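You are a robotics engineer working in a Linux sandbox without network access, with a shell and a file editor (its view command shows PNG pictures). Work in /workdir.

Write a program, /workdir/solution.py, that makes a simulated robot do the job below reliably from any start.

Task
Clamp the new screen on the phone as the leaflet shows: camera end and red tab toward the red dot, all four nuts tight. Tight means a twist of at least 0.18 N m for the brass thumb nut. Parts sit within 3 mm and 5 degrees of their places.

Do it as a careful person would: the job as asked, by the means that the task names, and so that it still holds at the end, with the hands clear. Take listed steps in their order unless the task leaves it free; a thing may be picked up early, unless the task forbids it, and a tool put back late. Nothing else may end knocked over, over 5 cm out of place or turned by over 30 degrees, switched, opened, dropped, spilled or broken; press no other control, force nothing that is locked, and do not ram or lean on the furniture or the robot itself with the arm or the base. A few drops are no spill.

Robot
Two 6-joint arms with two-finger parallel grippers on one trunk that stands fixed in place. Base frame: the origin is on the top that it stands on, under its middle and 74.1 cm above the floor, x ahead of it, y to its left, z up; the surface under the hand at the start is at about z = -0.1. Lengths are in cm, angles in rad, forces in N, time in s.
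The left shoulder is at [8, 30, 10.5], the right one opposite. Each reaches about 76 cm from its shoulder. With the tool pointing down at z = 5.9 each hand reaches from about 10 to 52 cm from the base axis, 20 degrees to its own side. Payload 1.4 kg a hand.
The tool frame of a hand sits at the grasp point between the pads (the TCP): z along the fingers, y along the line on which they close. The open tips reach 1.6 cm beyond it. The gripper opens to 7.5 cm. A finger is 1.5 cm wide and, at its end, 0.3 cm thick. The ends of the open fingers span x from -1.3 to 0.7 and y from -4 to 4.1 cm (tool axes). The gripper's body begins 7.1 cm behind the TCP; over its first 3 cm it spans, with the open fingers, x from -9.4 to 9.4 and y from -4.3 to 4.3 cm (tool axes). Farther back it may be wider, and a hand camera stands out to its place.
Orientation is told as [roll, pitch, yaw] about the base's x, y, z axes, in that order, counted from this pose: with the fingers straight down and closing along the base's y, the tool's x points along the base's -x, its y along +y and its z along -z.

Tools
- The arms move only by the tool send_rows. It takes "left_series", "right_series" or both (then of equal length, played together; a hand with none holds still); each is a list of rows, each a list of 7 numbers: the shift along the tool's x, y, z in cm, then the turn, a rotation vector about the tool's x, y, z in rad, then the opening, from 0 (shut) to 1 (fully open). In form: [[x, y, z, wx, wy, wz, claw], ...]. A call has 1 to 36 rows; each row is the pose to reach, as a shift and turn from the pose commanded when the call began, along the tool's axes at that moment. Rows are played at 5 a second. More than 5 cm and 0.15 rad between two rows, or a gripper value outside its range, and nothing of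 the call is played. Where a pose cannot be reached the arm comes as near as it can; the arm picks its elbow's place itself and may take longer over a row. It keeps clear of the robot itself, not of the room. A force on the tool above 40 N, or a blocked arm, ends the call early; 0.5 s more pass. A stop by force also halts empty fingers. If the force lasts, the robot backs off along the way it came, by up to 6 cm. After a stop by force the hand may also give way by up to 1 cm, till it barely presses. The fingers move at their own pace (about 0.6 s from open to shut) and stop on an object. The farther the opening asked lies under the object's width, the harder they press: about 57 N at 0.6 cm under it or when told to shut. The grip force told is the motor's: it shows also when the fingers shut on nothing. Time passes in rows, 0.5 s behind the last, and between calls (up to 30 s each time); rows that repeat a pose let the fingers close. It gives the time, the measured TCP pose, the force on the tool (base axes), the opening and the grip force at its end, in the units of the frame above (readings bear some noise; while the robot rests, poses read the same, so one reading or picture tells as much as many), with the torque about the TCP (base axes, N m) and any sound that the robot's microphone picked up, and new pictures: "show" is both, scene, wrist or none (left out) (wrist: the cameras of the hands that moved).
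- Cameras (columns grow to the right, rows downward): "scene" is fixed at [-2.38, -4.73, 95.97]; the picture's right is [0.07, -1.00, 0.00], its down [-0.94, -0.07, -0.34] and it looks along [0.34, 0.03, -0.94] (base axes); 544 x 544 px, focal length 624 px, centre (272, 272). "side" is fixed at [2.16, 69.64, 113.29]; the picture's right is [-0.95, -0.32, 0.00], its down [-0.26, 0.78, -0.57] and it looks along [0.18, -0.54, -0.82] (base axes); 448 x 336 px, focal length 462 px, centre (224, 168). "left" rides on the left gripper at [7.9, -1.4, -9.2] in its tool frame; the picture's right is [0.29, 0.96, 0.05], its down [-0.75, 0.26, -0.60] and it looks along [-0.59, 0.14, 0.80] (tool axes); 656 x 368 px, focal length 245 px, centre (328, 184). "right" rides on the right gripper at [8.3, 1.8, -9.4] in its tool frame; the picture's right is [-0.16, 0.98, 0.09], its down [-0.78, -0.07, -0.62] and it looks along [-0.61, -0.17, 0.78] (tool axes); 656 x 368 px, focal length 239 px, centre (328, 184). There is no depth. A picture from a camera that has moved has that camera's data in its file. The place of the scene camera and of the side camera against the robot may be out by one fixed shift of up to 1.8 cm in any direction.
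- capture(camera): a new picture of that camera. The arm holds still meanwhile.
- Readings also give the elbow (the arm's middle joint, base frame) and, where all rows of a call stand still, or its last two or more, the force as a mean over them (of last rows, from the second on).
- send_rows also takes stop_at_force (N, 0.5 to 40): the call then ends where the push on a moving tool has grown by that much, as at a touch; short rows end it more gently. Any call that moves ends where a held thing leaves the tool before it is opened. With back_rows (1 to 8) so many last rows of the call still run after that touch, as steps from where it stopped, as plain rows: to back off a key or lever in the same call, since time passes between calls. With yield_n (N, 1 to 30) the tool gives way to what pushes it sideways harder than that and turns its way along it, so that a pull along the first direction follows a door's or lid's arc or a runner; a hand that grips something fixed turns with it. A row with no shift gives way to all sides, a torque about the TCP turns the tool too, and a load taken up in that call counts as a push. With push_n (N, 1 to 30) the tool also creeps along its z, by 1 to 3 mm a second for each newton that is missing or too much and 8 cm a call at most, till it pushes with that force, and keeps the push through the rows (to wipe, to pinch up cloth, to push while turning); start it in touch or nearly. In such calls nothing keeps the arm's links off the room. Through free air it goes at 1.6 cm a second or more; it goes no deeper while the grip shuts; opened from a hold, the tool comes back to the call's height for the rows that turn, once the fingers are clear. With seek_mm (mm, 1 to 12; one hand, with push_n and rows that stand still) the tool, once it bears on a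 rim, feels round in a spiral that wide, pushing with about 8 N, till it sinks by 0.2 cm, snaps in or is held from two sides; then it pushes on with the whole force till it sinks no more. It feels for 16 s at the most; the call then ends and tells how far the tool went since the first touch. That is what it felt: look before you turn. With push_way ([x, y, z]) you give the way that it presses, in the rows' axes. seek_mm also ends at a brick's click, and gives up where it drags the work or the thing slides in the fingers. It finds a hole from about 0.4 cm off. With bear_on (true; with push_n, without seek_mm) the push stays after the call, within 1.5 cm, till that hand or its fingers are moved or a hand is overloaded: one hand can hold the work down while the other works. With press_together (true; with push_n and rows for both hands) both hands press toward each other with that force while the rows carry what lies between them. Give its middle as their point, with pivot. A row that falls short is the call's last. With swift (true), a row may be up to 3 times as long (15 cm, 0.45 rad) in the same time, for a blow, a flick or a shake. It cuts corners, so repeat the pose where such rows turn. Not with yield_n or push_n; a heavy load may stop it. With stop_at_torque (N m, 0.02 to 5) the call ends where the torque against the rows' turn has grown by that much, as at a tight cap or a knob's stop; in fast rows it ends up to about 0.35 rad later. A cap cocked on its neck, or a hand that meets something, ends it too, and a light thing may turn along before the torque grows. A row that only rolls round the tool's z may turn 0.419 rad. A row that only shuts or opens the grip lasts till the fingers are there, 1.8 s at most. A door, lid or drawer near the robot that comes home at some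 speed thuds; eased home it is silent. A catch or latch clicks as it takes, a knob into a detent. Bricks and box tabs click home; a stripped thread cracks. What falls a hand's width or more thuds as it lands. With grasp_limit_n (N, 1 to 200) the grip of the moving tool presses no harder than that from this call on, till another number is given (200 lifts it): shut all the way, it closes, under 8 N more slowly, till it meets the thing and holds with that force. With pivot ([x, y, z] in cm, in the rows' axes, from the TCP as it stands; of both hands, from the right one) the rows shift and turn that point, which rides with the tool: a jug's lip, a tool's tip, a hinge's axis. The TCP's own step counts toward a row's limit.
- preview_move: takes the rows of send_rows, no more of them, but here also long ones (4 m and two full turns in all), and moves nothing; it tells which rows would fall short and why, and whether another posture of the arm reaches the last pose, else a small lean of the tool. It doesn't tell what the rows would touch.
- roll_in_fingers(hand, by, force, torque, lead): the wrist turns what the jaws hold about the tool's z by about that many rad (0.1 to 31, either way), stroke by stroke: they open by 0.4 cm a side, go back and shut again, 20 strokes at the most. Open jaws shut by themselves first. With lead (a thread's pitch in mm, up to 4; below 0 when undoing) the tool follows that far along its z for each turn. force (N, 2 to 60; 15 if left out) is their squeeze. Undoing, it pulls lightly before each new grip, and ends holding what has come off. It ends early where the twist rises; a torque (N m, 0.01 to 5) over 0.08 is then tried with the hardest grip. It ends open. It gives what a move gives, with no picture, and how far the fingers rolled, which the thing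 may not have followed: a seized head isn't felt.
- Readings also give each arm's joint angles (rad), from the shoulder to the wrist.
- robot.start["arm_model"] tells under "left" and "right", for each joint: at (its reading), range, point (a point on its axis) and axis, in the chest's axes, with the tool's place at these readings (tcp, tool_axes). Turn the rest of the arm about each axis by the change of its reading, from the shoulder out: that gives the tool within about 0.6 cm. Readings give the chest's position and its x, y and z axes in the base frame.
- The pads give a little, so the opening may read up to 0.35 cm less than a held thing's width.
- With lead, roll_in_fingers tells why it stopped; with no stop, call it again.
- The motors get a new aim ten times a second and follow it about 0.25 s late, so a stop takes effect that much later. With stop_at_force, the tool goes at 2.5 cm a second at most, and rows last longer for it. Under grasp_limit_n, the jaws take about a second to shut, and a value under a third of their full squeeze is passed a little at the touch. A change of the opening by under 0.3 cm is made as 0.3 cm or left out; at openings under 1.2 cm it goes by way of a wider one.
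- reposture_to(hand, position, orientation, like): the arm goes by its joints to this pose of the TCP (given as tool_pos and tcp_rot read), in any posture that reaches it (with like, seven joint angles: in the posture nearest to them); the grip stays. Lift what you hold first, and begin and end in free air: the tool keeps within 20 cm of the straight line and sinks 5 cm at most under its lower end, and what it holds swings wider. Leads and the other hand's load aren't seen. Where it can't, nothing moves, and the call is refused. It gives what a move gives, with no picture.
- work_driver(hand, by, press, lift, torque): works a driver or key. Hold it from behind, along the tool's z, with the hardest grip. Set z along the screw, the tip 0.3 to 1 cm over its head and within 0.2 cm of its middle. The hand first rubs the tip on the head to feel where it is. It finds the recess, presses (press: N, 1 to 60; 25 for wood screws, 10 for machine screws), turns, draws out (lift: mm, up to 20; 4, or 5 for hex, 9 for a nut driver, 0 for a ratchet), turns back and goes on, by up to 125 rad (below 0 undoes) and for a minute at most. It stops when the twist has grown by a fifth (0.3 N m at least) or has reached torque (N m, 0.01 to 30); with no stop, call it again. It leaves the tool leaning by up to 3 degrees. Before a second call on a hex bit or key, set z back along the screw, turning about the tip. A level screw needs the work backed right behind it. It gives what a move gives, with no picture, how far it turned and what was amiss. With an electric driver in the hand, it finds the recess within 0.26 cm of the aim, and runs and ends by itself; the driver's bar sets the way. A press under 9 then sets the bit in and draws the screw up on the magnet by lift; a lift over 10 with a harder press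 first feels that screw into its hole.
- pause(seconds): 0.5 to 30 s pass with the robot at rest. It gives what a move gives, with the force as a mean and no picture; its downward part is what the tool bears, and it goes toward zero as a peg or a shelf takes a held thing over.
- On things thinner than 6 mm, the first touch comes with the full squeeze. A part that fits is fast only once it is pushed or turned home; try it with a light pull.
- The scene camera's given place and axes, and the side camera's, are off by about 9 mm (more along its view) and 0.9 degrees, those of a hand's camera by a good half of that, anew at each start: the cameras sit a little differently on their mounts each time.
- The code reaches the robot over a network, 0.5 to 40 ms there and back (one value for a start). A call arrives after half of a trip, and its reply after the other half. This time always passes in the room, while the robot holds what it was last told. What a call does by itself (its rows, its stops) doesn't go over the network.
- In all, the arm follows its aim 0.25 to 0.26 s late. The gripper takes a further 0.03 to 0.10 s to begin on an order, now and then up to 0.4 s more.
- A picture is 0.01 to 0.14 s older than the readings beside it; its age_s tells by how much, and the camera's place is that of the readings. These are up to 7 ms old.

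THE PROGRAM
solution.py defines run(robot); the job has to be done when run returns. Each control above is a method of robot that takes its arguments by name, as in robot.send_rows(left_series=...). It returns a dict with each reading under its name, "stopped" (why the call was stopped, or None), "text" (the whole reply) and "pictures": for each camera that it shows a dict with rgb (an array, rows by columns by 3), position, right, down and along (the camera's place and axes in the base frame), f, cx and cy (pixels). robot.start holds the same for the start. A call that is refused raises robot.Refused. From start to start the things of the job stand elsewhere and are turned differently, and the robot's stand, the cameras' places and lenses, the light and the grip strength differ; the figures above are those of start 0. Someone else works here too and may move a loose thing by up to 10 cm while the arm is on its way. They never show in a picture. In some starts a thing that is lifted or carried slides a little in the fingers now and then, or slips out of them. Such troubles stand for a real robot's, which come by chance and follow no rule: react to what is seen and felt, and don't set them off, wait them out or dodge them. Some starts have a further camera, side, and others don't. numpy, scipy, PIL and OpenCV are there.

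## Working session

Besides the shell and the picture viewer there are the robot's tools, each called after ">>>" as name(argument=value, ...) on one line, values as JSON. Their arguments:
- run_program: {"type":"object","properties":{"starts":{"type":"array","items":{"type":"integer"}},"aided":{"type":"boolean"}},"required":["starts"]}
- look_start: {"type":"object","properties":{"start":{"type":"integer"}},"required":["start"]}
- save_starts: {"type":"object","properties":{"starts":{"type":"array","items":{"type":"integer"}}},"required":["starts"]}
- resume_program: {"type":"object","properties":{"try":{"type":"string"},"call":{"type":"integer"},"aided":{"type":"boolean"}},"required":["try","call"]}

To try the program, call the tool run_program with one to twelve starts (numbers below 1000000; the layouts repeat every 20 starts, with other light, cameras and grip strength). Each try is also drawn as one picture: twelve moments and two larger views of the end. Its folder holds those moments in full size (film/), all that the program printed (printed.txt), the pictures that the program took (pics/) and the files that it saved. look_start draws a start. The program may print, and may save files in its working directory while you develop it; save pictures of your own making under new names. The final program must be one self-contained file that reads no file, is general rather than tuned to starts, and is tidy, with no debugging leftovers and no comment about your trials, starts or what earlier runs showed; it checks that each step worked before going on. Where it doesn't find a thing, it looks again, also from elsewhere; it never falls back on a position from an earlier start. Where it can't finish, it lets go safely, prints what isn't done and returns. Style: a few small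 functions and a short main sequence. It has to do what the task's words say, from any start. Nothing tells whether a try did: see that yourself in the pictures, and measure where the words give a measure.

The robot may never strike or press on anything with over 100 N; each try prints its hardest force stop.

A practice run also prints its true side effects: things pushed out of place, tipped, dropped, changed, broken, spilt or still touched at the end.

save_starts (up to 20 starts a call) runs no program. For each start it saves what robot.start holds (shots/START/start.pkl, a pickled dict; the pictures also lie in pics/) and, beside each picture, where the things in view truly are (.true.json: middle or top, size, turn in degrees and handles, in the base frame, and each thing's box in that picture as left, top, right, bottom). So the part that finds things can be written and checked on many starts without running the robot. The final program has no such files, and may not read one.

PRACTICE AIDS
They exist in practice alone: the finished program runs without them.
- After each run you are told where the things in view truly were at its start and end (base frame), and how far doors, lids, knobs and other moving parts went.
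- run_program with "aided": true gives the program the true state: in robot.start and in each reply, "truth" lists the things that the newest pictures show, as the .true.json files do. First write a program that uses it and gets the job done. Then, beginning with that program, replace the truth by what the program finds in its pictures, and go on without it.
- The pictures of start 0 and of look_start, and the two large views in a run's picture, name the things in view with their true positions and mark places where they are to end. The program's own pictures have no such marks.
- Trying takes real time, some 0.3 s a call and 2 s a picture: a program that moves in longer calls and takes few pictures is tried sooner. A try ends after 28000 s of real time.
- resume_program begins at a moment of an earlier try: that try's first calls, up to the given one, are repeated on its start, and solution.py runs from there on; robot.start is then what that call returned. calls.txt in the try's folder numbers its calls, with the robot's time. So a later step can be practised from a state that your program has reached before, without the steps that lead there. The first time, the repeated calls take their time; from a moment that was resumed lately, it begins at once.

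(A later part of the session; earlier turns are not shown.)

>>> run_program(starts=[80,64,76,66,88,70,72,77,61,82,83,73], aided=true)

```text
start 80: the program crashed; ended at 0 s after 0 calls; force stops 0; side effects: none; picture: runs/030_start80/film.png
truly, at the start (base frame, cm): press base middle [24.8, 5.1, 2.5], turned -131.0 degrees; screenless phone middle [24.7, 23.9, 1.7], turned -179.0 degrees; red-tabbed screen middle [22.8, 32.3, 1.5], turned -166.0 degrees; orange press pad middle [42.3, 21.8, 0.3], turned -59.0 degrees; press plate middle [43.1, 4.3, 1.3], turned -94.0 degrees; white stop sleeve middle [19.5, -18.3, 1.1], turned 99.0 degrees; white stop sleeve middle [36.3, -24.1, 1.1], turned 125.0 degrees; white stop sleeve middle [27.9, -14.1, 1.1], turned -25.0 degrees; white stop sleeve middle [49.7, -13.3, 1.1], turned 177.0 degrees; brass thumb nut middle [36.5, -11.2, 0.5], turned 141.0 degrees; brass thumb nut middle [44.7, -13.9, 0.5], turned 37.0 degrees; brass thumb nut middle [61.8, -15.3, 0.5], turned 41.0 degrees; brass thumb nut middle [44.7, -9.6, 0.5], turned 28.0 degrees; screen press leaflet middle [60.7, 11.3, 12.9], turned -77.0 degrees
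truly, at the end (base frame, cm): press base middle [24.8, 5.1, 2.5], turned -131.0 degrees; screenless phone middle [24.7, 23.9, 1.7], turned -179.0 degrees; red-tabbed screen middle [22.8, 32.3, 1.5], turned -166.0 degrees; orange press pad middle [42.3, 21.8, 0.3], turned -59.0 degrees; press plate middle [43.1, 4.3, 1.3], turned -94.0 degrees; white stop sleeve middle [19.5, -18.3, 1.1], turned 99.0 degrees; white stop sleeve middle [36.3, -24.1, 1.1], turned 125.0 degrees; white stop sleeve middle [27.9, -14.1, 1.1], turned -25.0 degrees; white stop sleeve middle [49.7, -13.3, 1.1], turned 177.0 degrees; brass thumb nut middle [36.5, -11.2, 0.5], turned 141.0 degrees; brass thumb nut middle [44.7, -13.9, 0.5], turned 37.0 degrees; brass thumb nut middle [61.8, -15.3, 0.5], turned 41.0 degrees; brass thumb nut middle [44.7, -9.6, 0.5], turned 28.0 degrees; screen press leaflet middle [60.7, 11.3, 12.9], turned -77.0 degrees
Traceback (most recent call last):
  File "solution.py", line 1360, in run
    steps += [(f"placing the {kind.name}" + "s" * kind.small, bring, kind) for kind in PARTS for _ in kind.seats]
                                            ~~~~^~~~~~~~~~~~
TypeError: can't multiply sequence by non-int of type 'numpy.bool'

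start 64: the program crashed; ended at 0 s after 0 calls; force stops 0; side effects: none; picture: runs/030_start64/film.png
truly, at the start (base frame, cm): press base middle [18.8, 11.7, 1.9], turned 155.0 degrees; screenless phone middle [26.7, 25.3, 1.0], turned 172.0 degrees; red-tabbed screen middle [27.3, 34.0, 0.8], turned 164.0 degrees; orange press pad middle [36.6, 28.0, -0.3], turned -92.0 degrees; press plate middle [40.6, 6.9, 0.7], turned -93.0 degrees; white stop sleeve middle [32.8, -0.5, 0.4], turned -89.0 degrees; white stop sleeve middle [15.4, -8.2, 0.4], turned 61.0 degrees; white stop sleeve middle [28.5, -9.2, 0.4], turned -157.0 degrees; white stop sleeve middle [22.3, -10.5, 0.4], turned 89.0 degrees; brass thumb nut middle [30.2, -16.6, -0.2], turned -91.0 degrees; brass thumb nut middle [38.5, -5.9, -0.2], turned 18.0 degrees; brass thumb nut middle [27.2, -4.9, -0.2], turned 44.0 degrees; brass thumb nut middle [33.8, -11.7, -0.2], turned 31.0 degrees; green button middle [35.7, 45.5, -0.3], turned -91.0 degrees; torch block middle [36.4, 50.6, 0.0], turned 144.0 degrees; corner guard middle [24.1, 47.4, 0.2], turned -92.0 degrees
truly, at the end (base frame, cm): press base middle [18.8, 11.7, 1.9], turned 155.0 degrees; screenless phone middle [26.7, 25.3, 1.0], turned 172.0 degrees; red-tabbed screen middle [27.3, 34.0, 0.8], turned 164.0 degrees; orange press pad middle [36.6, 28.0, -0.3], turned -92.0 degrees; press plate middle [40.6, 6.9, 0.7], turned -93.0 degrees; white stop sleeve middle [32.8, -0.5, 0.4], turned -89.0 degrees; white stop sleeve middle [15.4, -8.2, 0.4], turned 61.0 degrees; white stop sleeve middle [28.5, -9.2, 0.4], turned -157.0 degrees; white stop sleeve middle [22.3, -10.5, 0.4], turned 89.0 degrees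; brass thumb nut middle [30.2, -16.6, -0.2], turned -91.0 degrees; brass thumb nut middle [38.5, -5.9, -0.2], turned 18.0 degrees; brass thumb nut middle [27.2, -4.9, -0.2], turned 44.0 degrees; brass thumb nut middle [33.8, -11.7, -0.2], turned 31.0 degrees; green button middle [35.7, 45.5, -0.3], turned -91.0 degrees; torch block middle [36.4, 50.6, 0.0], turned 144.0 degrees; corner guard middle [24.1, 47.4, 0.2], turned -92.0 degrees
Traceback (most recent call last):
  File "solution.py", line 1360, in run
    steps += [(f"placing the {kind.name}" + "s" * kind.small, bring, kind) for kind in PARTS for _ in kind.seats]
                                            ~~~~^~~~~~~~~~~~
TypeError: can't multiply sequence by non-int of type 'numpy.bool'

start 76: the program crashed; ended at 0 s after 0 calls; force stops 0; side effects: none; picture: runs/030_start76/film.png
truly, at the start (base frame, cm): press base middle [27.0, 7.2, 2.1], turned -88.0 degrees; screenless phone middle [27.3, 22.1, 1.1], turned -175.0 degrees; red-tabbed screen middle [25.6, 32.6, 0.9], turned -148.0 degrees; orange press pad middle [38.0, 33.7, -0.3], turned -96.0 degrees; press plate middle [41.8, 9.6, 0.8], turned -90.0 degrees; white stop sleeve middle [13.9, 2.3, 0.5], turned 145.0 degrees; white stop sleeve middle [42.0, 23.4, 0.5], turned 2.0 degrees; white stop sleeve middle [27.8, -10.1, 0.5], turned -7.0 degrees; white stop sleeve middle [33.1, -8.4, 0.5], turned 109.0 degrees; brass thumb nut middle [35.7, -12.9, -0.1], turned 146.0 degrees; brass thumb nut middle [12.7, 15.5, -0.1], turned 106.0 degrees; brass thumb nut middle [27.6, -16.5, -0.1], turned -159.0 degrees; brass thumb nut middle [19.0, -20.5, -0.1], turned 87.0 degrees; green button middle [31.0, 47.3,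 -0.3], turned -44.0 degrees; charge gauge middle [25.3, 47.9, 0.7], turned -85.0 degrees; screen press leaflet middle [60.7, 8.5, 12.3], turned -85.0 degrees
truly, at the end (base frame, cm): press base middle [27.0, 7.2, 2.1], turned -88.0 degrees; screenless phone middle [27.3, 22.1, 1.1], turned -175.0 degrees; red-tabbed screen middle [25.6, 32.6, 0.9], turned -148.0 degrees; orange press pad middle [38.0, 33.7, -0.3], turned -96.0 degrees; press plate middle [41.8, 9.6, 0.8], turned -90.0 degrees; white stop sleeve middle [13.9, 2.3, 0.5], turned 145.0 degrees; white stop sleeve middle [42.0, 23.4, 0.5], turned 2.0 degrees; white stop sleeve middle [27.8, -10.1, 0.5], turned -7.0 degrees; white stop sleeve middle [33.1, -8.4, 0.5], turned 109.0 degrees; brass thumb nut middle [35.7, -12.9, -0.1], turned 146.0 degrees; brass thumb nut middle [12.7, 15.5, -0.1], turned 106.0 degrees; brass thumb nut middle [27.6, -16.5, -0.1], turned -159.0 degrees; brass thumb nut middle [19.0, -20.5, -0.1], turned 87.0 degrees; green button middle [31.0, 47.3, -0.3], turned -44.0 degrees; charge gauge middle [25.3, 47.9, 0.7], turned -85.0 degrees; screen press leaflet middle [60.7, 8.5, 12.3], turned -85.0 degrees
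Traceback (most recent call last):
  File "solution.py", line 1360, in run
    steps += [(f"placing the {kind.name}" + "s" * kind.small, bring, kind) for kind in PARTS for _ in kind.seats]
                                            ~~~~^~~~~~~~~~~~
TypeError: can't multiply sequence by non-int of type 'numpy.bool'

start 66: the program crashed; ended at 0 s after 0 calls; force stops 0; side effects: none; picture: runs/030_start66/film.png
truly, at the start (base frame, cm): press base middle [28.2, 2.4, 2.4], turned -107.0 degrees; screenless phone middle [51.3, 25.6, -0.3], turned -101.0 degrees; red-tabbed screen middle [33.4, 30.3, 1.0], turned 171.0 degrees; orange press pad middle [32.2, 21.3, 1.4], turned 179.0 degrees; press plate middle [44.2, 2.1, 1.1], turned -103.0 degrees; white stop sleeve middle [10.3, -13.0, 0.7], turned 29.0 degrees; white stop sleeve middle [55.3, -25.1, 0.7], turned -69.0 degrees; white stop sleeve middle [23.9, -18.7, 0.7], turned -136.0 degrees; white stop sleeve middle [26.0, -11.7, 0.7], turned -13.0 degrees; brass thumb nut middle [21.1, -16.1, 0.1], turned 178.0 degrees; brass thumb nut middle [11.9, 8.1, 0.1], turned 130.0 degrees; brass thumb nut middle [15.2, -0.6, 0.1], turned 72.0 degrees; brass thumb nut middle [27.5, -23.1, 0.1], turned -47.0 degrees; green button middle [47.2, 39.6, -0.2], turned -80.0 degrees; charge gauge middle [39.3, 44.7, 0.7], turned -103.0 degrees; corner guard middle [29.1, 40.0, 0.4], turned -108.0 degrees
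truly, at the end (base frame, cm): press base middle [28.2, 2.4, 2.4], turned -107.0 degrees; screenless phone middle [51.3, 25.6, -0.3], turned -101.0 degrees; red-tabbed screen middle [33.4, 30.3, 1.0], turned 171.0 degrees; orange press pad middle [32.2, 21.3, 1.4], turned 179.0 degrees; press plate middle [44.2, 2.1, 1.1], turned -103.0 degrees; white stop sleeve middle [10.3, -13.0, 0.7], turned 29.0 degrees; white stop sleeve middle [55.3, -25.1, 0.7], turned -69.0 degrees; white stop sleeve middle [23.9, -18.7, 0.7], turned -136.0 degrees; white stop sleeve middle [26.0, -11.7, 0.7], turned -13.0 degrees; brass thumb nut middle [21.1, -16.1, 0.1], turned 178.0 degrees; brass thumb nut middle [11.9, 8.1, 0.1], turned 130.0 degrees; brass thumb nut middle [15.2, -0.6, 0.1], turned 72.0 degrees; brass thumb nut middle [27.5, -23.1, 0.1], turned -47.0 degrees; green button middle [47.2, 39.6, -0.2], turned -80.0 degrees; charge gauge middle [39.3, 44.7, 0.7], turned -103.0 degrees; corner guard middle [29.1, 40.0, 0.4], turned -108.0 degrees
Traceback (most recent call last):
  File "solution.py", line 1360, in run
    steps += [(f"placing the {kind.name}" + "s" * kind.small, bring, kind) for kind in PARTS for _ in kind.seats]
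                                            ~~~~^~~~~~~~~~~~
TypeError: can't multiply sequence by non-int of type 'numpy.bool'

start 88: the program crashed; ended at 0 s after 0 calls; force stops 0; side effects: none; picture: runs/030_start88/film.png
truly, at the start (base frame, cm): press base middle [30.7, -4.3, 2.6], turned 94.0 degrees; screenless phone middle [27.1, 13.4, 1.6], turned -179.0 degrees; red-tabbed screen middle [28.3, 23.0, 1.4], turned -164.0 degrees; orange press pad middle [42.7, 19.4, 0.3], turned -85.0 degrees; press plate middle [43.7, 3.0, 1.3], turned -85.0 degrees; white stop sleeve middle [30.7, -28.7, 1.0], turned -103.0 degrees; white stop sleeve middle [10.6, 1.1, 1.0], turned -141.0 degrees; white stop sleeve middle [18.6, -13.8, 1.0], turned 56.0 degrees; white stop sleeve middle [29.9, -18.9, 1.0], turned -158.0 degrees; brass thumb nut middle [48.2, -25.2, 0.4], turned -89.0 degrees; brass thumb nut middle [33.0, -39.1, 0.4], turned 7.0 degrees; brass thumb nut middle [31.8, -23.1, 0.4], turned -96.0 degrees; green button middle [37.2, 33.7, 0.3], turned -33.0 degrees; torch block middle [37.7, 39.2, 0.6], turned -152.0 degrees; charge gauge middle [26.2, 37.7, 1.2], turned -84.0 degrees; lamp lens middle [43.6, 44.8, 0.3], turned -86.0 degrees
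truly, at the end (base frame, cm): press base middle [30.7, -4.3, 2.6], turned 94.0 degrees; screenless phone middle [27.1, 13.4, 1.6], turned -179.0 degrees; red-tabbed screen middle [28.3, 23.0, 1.4], turned -164.0 degrees; orange press pad middle [42.7, 19.4, 0.3], turned -85.0 degrees; press plate middle [43.7, 3.0, 1.3], turned -85.0 degrees; white stop sleeve middle [30.7, -28.7, 1.0], turned -103.0 degrees; white stop sleeve middle [10.6, 1.1, 1.0], turned -141.0 degrees; white stop sleeve middle [18.6, -13.8, 1.0], turned 56.0 degrees; white stop sleeve middle [29.9, -18.9, 1.0], turned -158.0 degrees; brass thumb nut middle [48.2, -25.2, 0.4], turned -89.0 degrees; brass thumb nut middle [33.0, -39.1, 0.4], turned 7.0 degrees; brass thumb nut middle [31.8, -23.1, 0.4], turned -96.0 degrees; green button middle [37.2, 33.7, 0.3], turned -33.0 degrees; torch block middle [37.7, 39.2, 0.6], turned -152.0 degrees; charge gauge middle [26.2, 37.7, 1.2], turned -84.0 degrees; lamp lens middle [43.6, 44.8, 0.3], turned -86.0 degrees
Traceback (most recent call last):
  File "solution.py", line 1360, in run
    steps += [(f"placing the {kind.name}" + "s" * kind.small, bring, kind) for kind in PARTS for _ in kind.seats]
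                                            ~~~~^~~~~~~~~~~~
TypeError: can't multiply sequence by non-int of type 'numpy.bool'

start 70: the program crashed; ended at 0 s after 0 calls; force stops 0; side effects: none; picture: runs/030_start70/film.png
truly, at the start (base frame, cm): press base middle [25.0, -4.6, 3.0], turned -104.0 degrees; screenless phone middle [29.4, 11.2, 1.8], turned 164.0 degrees; red-tabbed screen middle [29.9, 21.7, 1.6], turned 171.0 degrees; orange press pad middle [40.4, 14.9, 0.5], turned -98.0 degrees; press plate middle [39.2, -11.8, 1.7], turned -104.0 degrees; white stop sleeve middle [15.4, -32.7, 1.3], turned 5.0 degrees; white stop sleeve middle [36.9, -33.6, 1.3], turned 31.0 degrees; white stop sleeve middle [28.2, -24.9, 1.3], turned 56.0 degrees; white stop sleeve middle [13.7, -0.3, 1.3], turned -3.0 degrees; brass thumb nut middle [2.9, -15.9, 0.7], turned -145.0 degrees; brass thumb nut middle [7.2, -9.1, 0.7], turned -58.0 degrees; brass thumb nut middle [18.7, -36.6, 0.7], turned 7.0 degrees; brass thumb nut middle [38.1, 2.4, 0.7], turned 4.0 degrees; charge gauge middle [35.1, 36.7, 1.4], turned -102.0 degrees; green button middle [48.7, 34.6, 0.4], turned -73.0 degrees; red fuse middle [36.2, 42.1, 1.4], turned -102.0 degrees
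truly, at the end (base frame, cm): press base middle [25.0, -4.6, 3.0], turned -104.0 degrees; screenless phone middle [29.4, 11.2, 1.8], turned 164.0 degrees; red-tabbed screen middle [29.9, 21.7, 1.6], turned 171.0 degrees; orange press pad middle [40.4, 14.9, 0.5], turned -98.0 degrees; press plate middle [39.2, -11.8, 1.7], turned -104.0 degrees; white stop sleeve middle [15.4, -32.7, 1.3], turned 5.0 degrees; white stop sleeve middle [36.9, -33.6, 1.3], turned 31.0 degrees; white stop sleeve middle [28.2, -24.9, 1.3], turned 56.0 degrees; white stop sleeve middle [13.7, -0.3, 1.3], turned -3.0 degrees; brass thumb nut middle [2.9, -15.9, 0.7], turned -145.0 degrees; brass thumb nut middle [7.2, -9.1, 0.7], turned -58.0 degrees; brass thumb nut middle [18.7, -36.6, 0.7], turned 7.0 degrees; brass thumb nut middle [38.1, 2.4, 0.7], turned 4.0 degrees; charge gauge middle [35.1, 36.7, 1.4], turned -102.0 degrees; green button middle [48.7, 34.6, 0.4], turned -73.0 degrees; red fuse middle [36.2, 42.1, 1.4], turned -102.0 degrees
Traceback (most recent call last):
  File "solution.py", line 1360, in run
    steps += [(f"placing the {kind.name}" + "s" * kind.small, bring, kind) for kind in PARTS for _ in kind.seats]
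                                            ~~~~^~~~~~~~~~~~
TypeError: can't multiply sequence by non-int of type 'numpy.bool'

start 72: the program crashed; ended at 0 s after 0 calls; force stops 0; side effects: none; picture: runs/030_start72/film.png
truly, at the start (base frame, cm): press base middle [22.1, -10.2, 2.6], turned -75.0 degrees; screenless phone middle [28.7, 21.4, 1.6], turned 170.0 degrees; red-tabbed screen middle [28.7, 30.8, 1.3], turned 173.0 degrees; orange press pad middle [45.2, 26.5, 0.2], turned -110.0 degrees; press plate middle [43.0, 4.3, 1.3], turned -90.0 degrees; white stop sleeve middle [8.9, -17.1, 1.0], turned -138.0 degrees; white stop sleeve middle [31.4, -6.5, 1.0], turned -106.0 degrees; white stop sleeve middle [30.8, 13.0, 1.0], turned 153.0 degrees; white stop sleeve middle [36.2, 14.5, 1.0], turned -35.0 degrees; brass thumb nut middle [13.0, -23.3, 0.4], turned -21.0 degrees; brass thumb nut middle [45.1, -30.0, 0.4], turned -138.0 degrees; brass thumb nut middle [17.4, -27.8, 0.4], turned 125.0 degrees; brass thumb nut middle [33.0, -23.8, 0.4], turned -43.0 degrees; green button middle [37.1, 41.1, 0.2], turned -102.0 degrees; charge gauge middle [29.7, 45.9, 1.1], turned -89.0 degrees; torch block middle [40.2, 51.0, 0.5], turned -137.0 degrees
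truly, at the end (base frame, cm): press base middle [22.1, -10.2, 2.6], turned -75.0 degrees; screenless phone middle [28.7, 21.4, 1.6], turned 170.0 degrees; red-tabbed screen middle [28.7, 30.8, 1.3], turned 173.0 degrees; orange press pad middle [45.2, 26.5, 0.2], turned -110.0 degrees; press plate middle [43.0, 4.3, 1.3], turned -90.0 degrees; white stop sleeve middle [8.9, -17.1, 1.0], turned -138.0 degrees; white stop sleeve middle [31.4, -6.5, 1.0], turned -106.0 degrees; white stop sleeve middle [30.8, 13.0, 1.0], turned 153.0 degrees; white stop sleeve middle [36.2, 14.5, 1.0], turned -35.0 degrees; brass thumb nut middle [13.0, -23.3, 0.4], turned -21.0 degrees; brass thumb nut middle [45.1, -30.0, 0.4], turned -138.0 degrees; brass thumb nut middle [17.4, -27.8, 0.4], turned 125.0 degrees; brass thumb nut middle [33.0, -23.8, 0.4], turned -43.0 degrees; green button middle [37.1, 41.1, 0.2], turned -102.0 degrees; charge gauge middle [29.7, 45.9, 1.1], turned -89.0 degrees; torch block middle [40.2, 51.0, 0.5], turned -137.0 degrees
Traceback (most recent call last):
  File "solution.py", line 1360, in run
    steps += [(f"placing the {kind.name}" + "s" * kind.small, bring, kind) for kind in PARTS for _ in kind.seats]
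                                            ~~~~^~~~~~~~~~~~
TypeError: can't multiply sequence by non-int of type 'numpy.bool'

start 77: the program crashed; ended at 0 s after 0 calls; force stops 0; side effects: none; picture: runs/030_start77/film.png
truly, at the start (base frame, cm): press base middle [17.2, -2.1, 2.1], turned 14.0 degrees; screenless phone middle [27.9, 13.2, 1.0], turned 179.0 degrees; red-tabbed screen middle [26.5, 23.5, 0.7], turned -176.0 degrees; orange press pad middle [40.7, 17.3, -0.4], turned -80.0 degrees; press plate middle [39.8, -1.1, 0.8], turned -52.0 degrees; white stop sleeve middle [13.7, -21.7, 0.5], turned 74.0 degrees; white stop sleeve middle [35.4, -15.7, 0.5], turned -49.0 degrees; white stop sleeve middle [25.7, -33.5, 0.5], turned -175.0 degrees; white stop sleeve middle [18.8, -19.0, 0.5], turned 19.0 degrees; brass thumb nut middle [25.7, -24.2, -0.2], turned 142.0 degrees; brass thumb nut middle [32.0, -20.3, -0.2], turned 110.0 degrees; brass thumb nut middle [47.3, -28.9, -0.2], turned -77.0 degrees; brass thumb nut middle [41.7, -24.2, -0.2], turned -100.0 degrees; green button middle [35.1, 33.6, -0.4], turned -43.0 degrees; charge gauge middle [25.5, 39.4, 0.5], turned -83.0 degrees; torch block middle [32.0, 48.5, -0.1], turned 161.0 degrees
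truly, at the end (base frame, cm): press base middle [17.2, -2.1, 2.1], turned 14.0 degrees; screenless phone middle [27.9, 13.2, 1.0], turned 179.0 degrees; red-tabbed screen middle [26.5, 23.5, 0.7], turned -176.0 degrees; orange press pad middle [40.7, 17.3, -0.4], turned -80.0 degrees; press plate middle [39.8, -1.1, 0.8], turned -52.0 degrees; white stop sleeve middle [13.7, -21.7, 0.5], turned 74.0 degrees; white stop sleeve middle [35.4, -15.7, 0.5], turned -49.0 degrees; white stop sleeve middle [25.7, -33.5, 0.5], turned -175.0 degrees; white stop sleeve middle [18.8, -19.0, 0.5], turned 19.0 degrees; brass thumb nut middle [25.7, -24.2, -0.2], turned 142.0 degrees; brass thumb nut middle [32.0, -20.3, -0.2], turned 110.0 degrees; brass thumb nut middle [47.3, -28.9, -0.2], turned -77.0 degrees; brass thumb nut middle [41.7, -24.2, -0.2], turned -100.0 degrees; green button middle [35.1, 33.6, -0.4], turned -43.0 degrees; charge gauge middle [25.5, 39.4, 0.5], turned -83.0 degrees; torch block middle [32.0, 48.5, -0.1], turned 161.0 degrees
Traceback (most recent call last):
  File "solution.py", line 1360, in run
    steps += [(f"placing the {kind.name}" + "s" * kind.small, bring, kind) for kind in PARTS for _ in kind.seats]
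                                            ~~~~^~~~~~~~~~~~
TypeError: can't multiply sequence by non-int of type 'numpy.bool'

start 61: the program crashed; ended at 0 s after 0 calls; force stops 0; side effects: none; picture: runs/030_start61/film.png
truly, at the start (base frame, cm): press base middle [31.4, 12.2, 2.4], turned -77.0 degrees; screenless phone middle [27.2, 28.8, 1.3], turned -167.0 degrees; red-tabbed screen middle [22.9, 37.0, 1.1], turned 167.0 degrees; orange press pad middle [43.4, 33.6, -0.1], turned -95.0 degrees; press plate middle [45.6, 16.2, 1.1], turned 103.0 degrees; white stop sleeve middle [24.4, -7.0, 0.8], turned -97.0 degrees; white stop sleeve middle [14.6, -1.1, 0.8], turned -116.0 degrees; white stop sleeve middle [30.9, -11.8, 0.8], turned -110.0 degrees; white stop sleeve middle [21.2, 0.8, 0.8], turned -34.0 degrees; brass thumb nut middle [13.3, -22.8, 0.1], turned -146.0 degrees; brass thumb nut middle [15.3, 8.8, 0.1], turned -155.0 degrees; brass thumb nut middle [26.6, -19.6, 0.1], turned -22.0 degrees; brass thumb nut middle [41.3, -6.4, 0.1], turned -29.0 degrees; screen press leaflet middle [62.7, 17.6, 12.1], turned -79.0 degrees; green button middle [28.9, 49.4, -0.1], turned -113.0 degrees; charge gauge middle [23.1, 53.3, 0.8], turned -79.0 degrees
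truly, at the end (base frame, cm): press base middle [31.4, 12.2, 2.4], turned -77.0 degrees; screenless phone middle [27.2, 28.8, 1.3], turned -167.0 degrees; red-tabbed screen middle [22.9, 37.0, 1.1], turned 167.0 degrees; orange press pad middle [43.4, 33.6, -0.1], turned -95.0 degrees; press plate middle [45.6, 16.2, 1.1], turned 103.0 degrees; white stop sleeve middle [24.4, -7.0, 0.8], turned -97.0 degrees; white stop sleeve middle [14.6, -1.1, 0.8], turned -116.0 degrees; white stop sleeve middle [30.9, -11.8, 0.8], turned -110.0 degrees; white stop sleeve middle [21.2, 0.8, 0.8], turned -34.0 degrees; brass thumb nut middle [13.3, -22.8, 0.1], turned -146.0 degrees; brass thumb nut middle [15.3, 8.8, 0.1], turned -155.0 degrees; brass thumb nut middle [26.6, -19.6, 0.1], turned -22.0 degrees; brass thumb nut middle [41.3, -6.4, 0.1], turned -29.0 degrees; screen press leaflet middle [62.7, 17.6, 12.1], turned -79.0 degrees; green button middle [28.9, 49.4, -0.1], turned -113.0 degrees; charge gauge middle [23.1, 53.3, 0.8], turned -79.0 degrees
Traceback (most recent call last):
  File "solution.py", line 1360, in run
    steps += [(f"placing the {kind.name}" + "s" * kind.small, bring, kind) for kind in PARTS for _ in kind.seats]
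                                            ~~~~^~~~~~~~~~~~
TypeError: can't multiply sequence by non-int of type 'numpy.bool'

start 82: the program crashed; ended at 0 s after 0 calls; force stops 0; side effects: none; picture: runs/030_start82/film.png
truly, at the start (base frame, cm): press base middle [22.5, 12.9, 2.3], turned 6.0 degrees; screenless phone middle [33.2, 26.7, 1.0], turned 163.0 degrees; red-tabbed screen middle [32.8, 39.0, 0.8], turned -178.0 degrees; orange press pad middle [46.8, 29.2, -0.3], turned -94.0 degrees; press plate middle [43.4, 7.3, 0.9], turned -92.0 degrees; white stop sleeve middle [30.8, -0.5, 0.6], turned 125.0 degrees; white stop sleeve middle [26.7, -15.9, 0.6], turned -115.0 degrees; white stop sleeve middle [39.1, -21.2, 0.6], turned -179.0 degrees; white stop sleeve middle [22.3, -3.2, 0.6], turned -42.0 degrees; brass thumb nut middle [15.8, -20.6, -0.1], turned 10.0 degrees; brass thumb nut middle [38.2, -9.8, -0.1], turned 55.0 degrees; brass thumb nut middle [45.8, -8.6, -0.1], turned 93.0 degrees; brass thumb nut middle [52.0, -15.0, -0.1], turned 40.0 degrees; corner guard middle [30.7, 51.7, 0.2], turned -89.0 degrees; charge gauge middle [36.3, 54.1, 0.5], turned -95.0 degrees; torch block middle [40.4, 55.8, -0.1], turned -162.0 degrees
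truly, at the end (base frame, cm): press base middle [22.5, 12.9, 2.3], turned 6.0 degrees; screenless phone middle [33.2, 26.7, 1.0], turned 163.0 degrees; red-tabbed screen middle [32.8, 39.0, 0.8], turned -178.0 degrees; orange press pad middle [46.8, 29.2, -0.3], turned -94.0 degrees; press plate middle [43.4, 7.3, 0.9], turned -92.0 degrees; white stop sleeve middle [30.8, -0.5, 0.6], turned 125.0 degrees; white stop sleeve middle [26.7, -15.9, 0.6], turned -115.0 degrees; white stop sleeve middle [39.1, -21.2, 0.6], turned -179.0 degrees; white stop sleeve middle [22.3, -3.2, 0.6], turned -42.0 degrees; brass thumb nut middle [15.8, -20.6, -0.1], turned 10.0 degrees; brass thumb nut middle [38.2, -9.8, -0.1], turned 55.0 degrees; brass thumb nut middle [45.8, -8.6, -0.1], turned 93.0 degrees; brass thumb nut middle [52.0, -15.0, -0.1], turned 40.0 degrees; corner guard middle [30.7, 51.7, 0.2], turned -89.0 degrees; charge gauge middle [36.3, 54.1, 0.5], turned -95.0 degrees; torch block middle [40.4, 55.8, -0.1], turned -162.0 degrees
Traceback (most recent call last):
  File "solution.py", line 1360, in run
    steps += [(f"placing the {kind.name}" + "s" * kind.small, bring, kind) for kind in PARTS for _ in kind.seats]
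                                            ~~~~^~~~~~~~~~~~
TypeError: can't multiply sequence by non-int of type 'numpy.bool'

start 83: the program crashed; ended at 0 s after 0 calls; force stops 0; side effects: none; picture: runs/030_start83/film.png
truly, at the start (base frame, cm): press base middle [26.0, 5.3, 2.8], turned 3.0 degrees; screenless phone middle [31.1, 18.4, 1.6], turned 167.0 degrees; red-tabbed screen middle [31.8, 27.7, 1.4], turned 178.0 degrees; orange press pad middle [41.6, 29.5, 0.3], turned -89.0 degrees; press plate middle [44.8, 3.3, 1.4], turned -88.0 degrees; white stop sleeve middle [44.4, -7.7, 1.1], turned 171.0 degrees; white stop sleeve middle [42.9, 14.9, 1.1], turned 130.0 degrees; white stop sleeve middle [25.5, -16.9, 1.1], turned -153.0 degrees; white stop sleeve middle [39.0, -23.2, 1.1], turned -105.0 degrees; brass thumb nut middle [12.0, -17.7, 0.4], turned 29.0 degrees; brass thumb nut middle [20.2, 16.1, 0.4], turned 121.0 degrees; brass thumb nut middle [32.7, -7.5, 0.4], turned 79.0 degrees; brass thumb nut middle [26.5, -6.4, 0.4], turned -107.0 degrees; green button middle [37.0, 45.4, 0.2], turned -40.0 degrees; torch block middle [44.3, 45.2, 0.5], turned 149.0 degrees; charge gauge middle [32.1, 45.9, 1.1], turned -91.0 degrees
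truly, at the end (base frame, cm): press base middle [26.0, 5.3, 2.8], turned 3.0 degrees; screenless phone middle [31.1, 18.4, 1.6], turned 167.0 degrees; red-tabbed screen middle [31.8, 27.7, 1.4], turned 178.0 degrees; orange press pad middle [41.6, 29.5, 0.3], turned -89.0 degrees; press plate middle [44.8, 3.3, 1.4], turned -88.0 degrees; white stop sleeve middle [44.4, -7.7, 1.1], turned 171.0 degrees; white stop sleeve middle [42.9, 14.9, 1.1], turned 130.0 degrees; white stop sleeve middle [25.5, -16.9, 1.1], turned -153.0 degrees; white stop sleeve middle [39.0, -23.2, 1.1], turned -105.0 degrees; brass thumb nut middle [12.0, -17.7, 0.4], turned 29.0 degrees; brass thumb nut middle [20.2, 16.1, 0.4], turned 121.0 degrees; brass thumb nut middle [32.7, -7.5, 0.4], turned 79.0 degrees; brass thumb nut middle [26.5, -6.4, 0.4], turned -107.0 degrees; green button middle [37.0, 45.4, 0.2], turned -40.0 degrees; torch block middle [44.3, 45.2, 0.5], turned 149.0 degrees; charge gauge middle [32.1, 45.9, 1.1], turned -91.0 degrees
Traceback (most recent call last):
  File "solution.py", line 1360, in run
    steps += [(f"placing the {kind.name}" + "s" * kind.small, bring, kind) for kind in PARTS for _ in kind.seats]
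                                            ~~~~^~~~~~~~~~~~
TypeError: can't multiply sequence by non-int of type 'numpy.bool'

start 73: the program crashed; ended at 0 s after 0 calls; force stops 0; side effects: none; picture: runs/030_start73/film.png
truly, at the start (base frame, cm): press base middle [19.8, -4.0, 2.0], turned -174.0 degrees; screenless phone middle [19.0, 22.7, 1.1], turned -162.0 degrees; red-tabbed screen middle [20.9, 31.5, 0.9], turned -173.0 degrees; orange press pad middle [31.1, 26.5, -0.3], turned -91.0 degrees; press plate middle [37.2, 9.6, 0.8], turned -87.0 degrees; white stop sleeve middle [33.8, -22.6, 0.5], turned 49.0 degrees; white stop sleeve middle [40.2, -16.7, 0.5], turned 117.0 degrees; white stop sleeve middle [20.5, -26.1, 0.5], turned -65.0 degrees; white stop sleeve middle [40.0, -10.9, 0.5], turned -45.0 degrees; brass thumb nut middle [11.5, -19.3, -0.1], turned 36.0 degrees; brass thumb nut middle [24.1, -20.3, -0.1], turned -178.0 degrees; brass thumb nut middle [32.9, -12.3, -0.1], turned -55.0 degrees; brass thumb nut middle [16.6, -25.5, -0.1], turned 170.0 degrees; screen press leaflet middle [54.8, 5.4, 11.8], turned -86.0 degrees; corner guard middle [14.6, 46.3, 0.2], turned -125.0 degrees; lamp lens middle [39.7, 61.5, -0.2], turned -85.0 degrees
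truly, at the end (base frame, cm): press base middle [19.8, -4.0, 2.0], turned -174.0 degrees; screenless phone middle [19.0, 22.7, 1.1], turned -162.0 degrees; red-tabbed screen middle [20.9, 31.5, 0.9], turned -173.0 degrees; orange press pad middle [31.1, 26.5, -0.3], turned -91.0 degrees; press plate middle [37.2, 9.6, 0.8], turned -87.0 degrees; white stop sleeve middle [33.8, -22.6, 0.5], turned 49.0 degrees; white stop sleeve middle [40.2, -16.7, 0.5], turned 117.0 degrees; white stop sleeve middle [20.5, -26.1, 0.5], turned -65.0 degrees; white stop sleeve middle [40.0, -10.9, 0.5], turned -45.0 degrees; brass thumb nut middle [11.5, -19.3, -0.1], turned 36.0 degrees; brass thumb nut middle [24.1, -20.3, -0.1], turned -178.0 degrees; brass thumb nut middle [32.9, -12.3, -0.1], turned -55.0 degrees; brass thumb nut middle [16.6, -25.5, -0.1], turned 170.0 degrees; screen press leaflet middle [54.8, 5.4, 11.8], turned -86.0 degrees; corner guard middle [14.6, 46.3, 0.2], turned -125.0 degrees; lamp lens middle [39.7, 61.5, -0.2], turned -85.0 degrees
Traceback (most recent call last):
  File "solution.py", line 1360, in run
    steps += [(f"placing the {kind.name}" + "s" * kind.small, bring, kind) for kind in PARTS for _ in kind.seats]
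                                            ~~~~^~~~~~~~~~~~
TypeError: can't multiply sequence by non-int of type 'numpy.bool'
```

```bash
cd /workdir && cat dev.sh && wc -l src/* && cat src/90_run.py
```

```text
#!/bin/sh
# dev build: sources + tracing + an experiment
cd /workdir && cat src/*.py dev/trace.py "$@" > solution.py
   91 src/10_geometry.py
  137 src/20_shapes.py
   80 src/25_parts.py
  118 src/30_vision.py
   31 src/35_finder.py
  227 src/40_arm.py
   43 src/45_survey.py
  105 src/50_room.py
  107 src/55_travel.py
  113 src/60_plan.py
  203 src/70_handling.py
   65 src/80_nuts.py
   53 src/90_run.py
 1373 total
# ---------------------------------------------------------------- the job

def clear_hands(room):
    """Put down what is held and take both hands out of the way."""
    if any(arm.adrift for arm in room.arms):
        for arm in room.arms:
            arm.rest()
    for arm in room.arms:
        if arm.load and arm.width > 0.8:
            put_aside(room, arm)
        arm.load = None
        if not arm.claw:
            arm.grip(arm.width + 1.6, rows=3)
    park(room, *room.arms)
    return True


def persist(room, step, *arguments, tries=14):
    """Repeat a step until it tells that it is complete, clearing up after each trouble."""
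    trouble = None
    for _ in range(tries):
        try:
            if trouble:
                print(f"Trying again, as {trouble}.")
                clear_hands(room)
            trouble = None
            trace("=====", step.__name__, *[getattr(a, "name", a) for a in arguments])  #DEV
            if step(room, *arguments):
                return
        except (Trouble, ValueError, room.robot.Refused) as error:
            trouble = error
            trace("TROUBLE", error, "" if isinstance(error, Trouble) else __import__("traceback").format_exc())  #DEV
    raise Trouble(trouble or "no way was found")


def run(robot):
    robot = Spy(robot)  #DEV
    room = Room(robot)
    steps = [("finding the base", get_bearings)]
    steps += [(f"placing the {kind.name}" + "s" * kind.small, bring, kind) for kind in PARTS for _ in kind.seats]
    steps += [("tightening the nuts", screw_down, seat) for seat in 2 * NUT.seats]
    if TR.get("skip"): steps = steps[:-8]  #DEV
    try:
        while steps:
            persist(room, *steps[0][1:])
            steps.pop(0)
        print("The screen is clamped and all four nuts are tight.")
    except Trouble as trouble:
        print(f"Giving up, as {trouble}. Not done: {', '.join(dict.fromkeys(step[0] for step in steps))}.")
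    try:
        persist(room, clear_hands, tries=3)
    except Trouble as trouble:
        print(f"Not done: clearing the hands, as {trouble}.")
```

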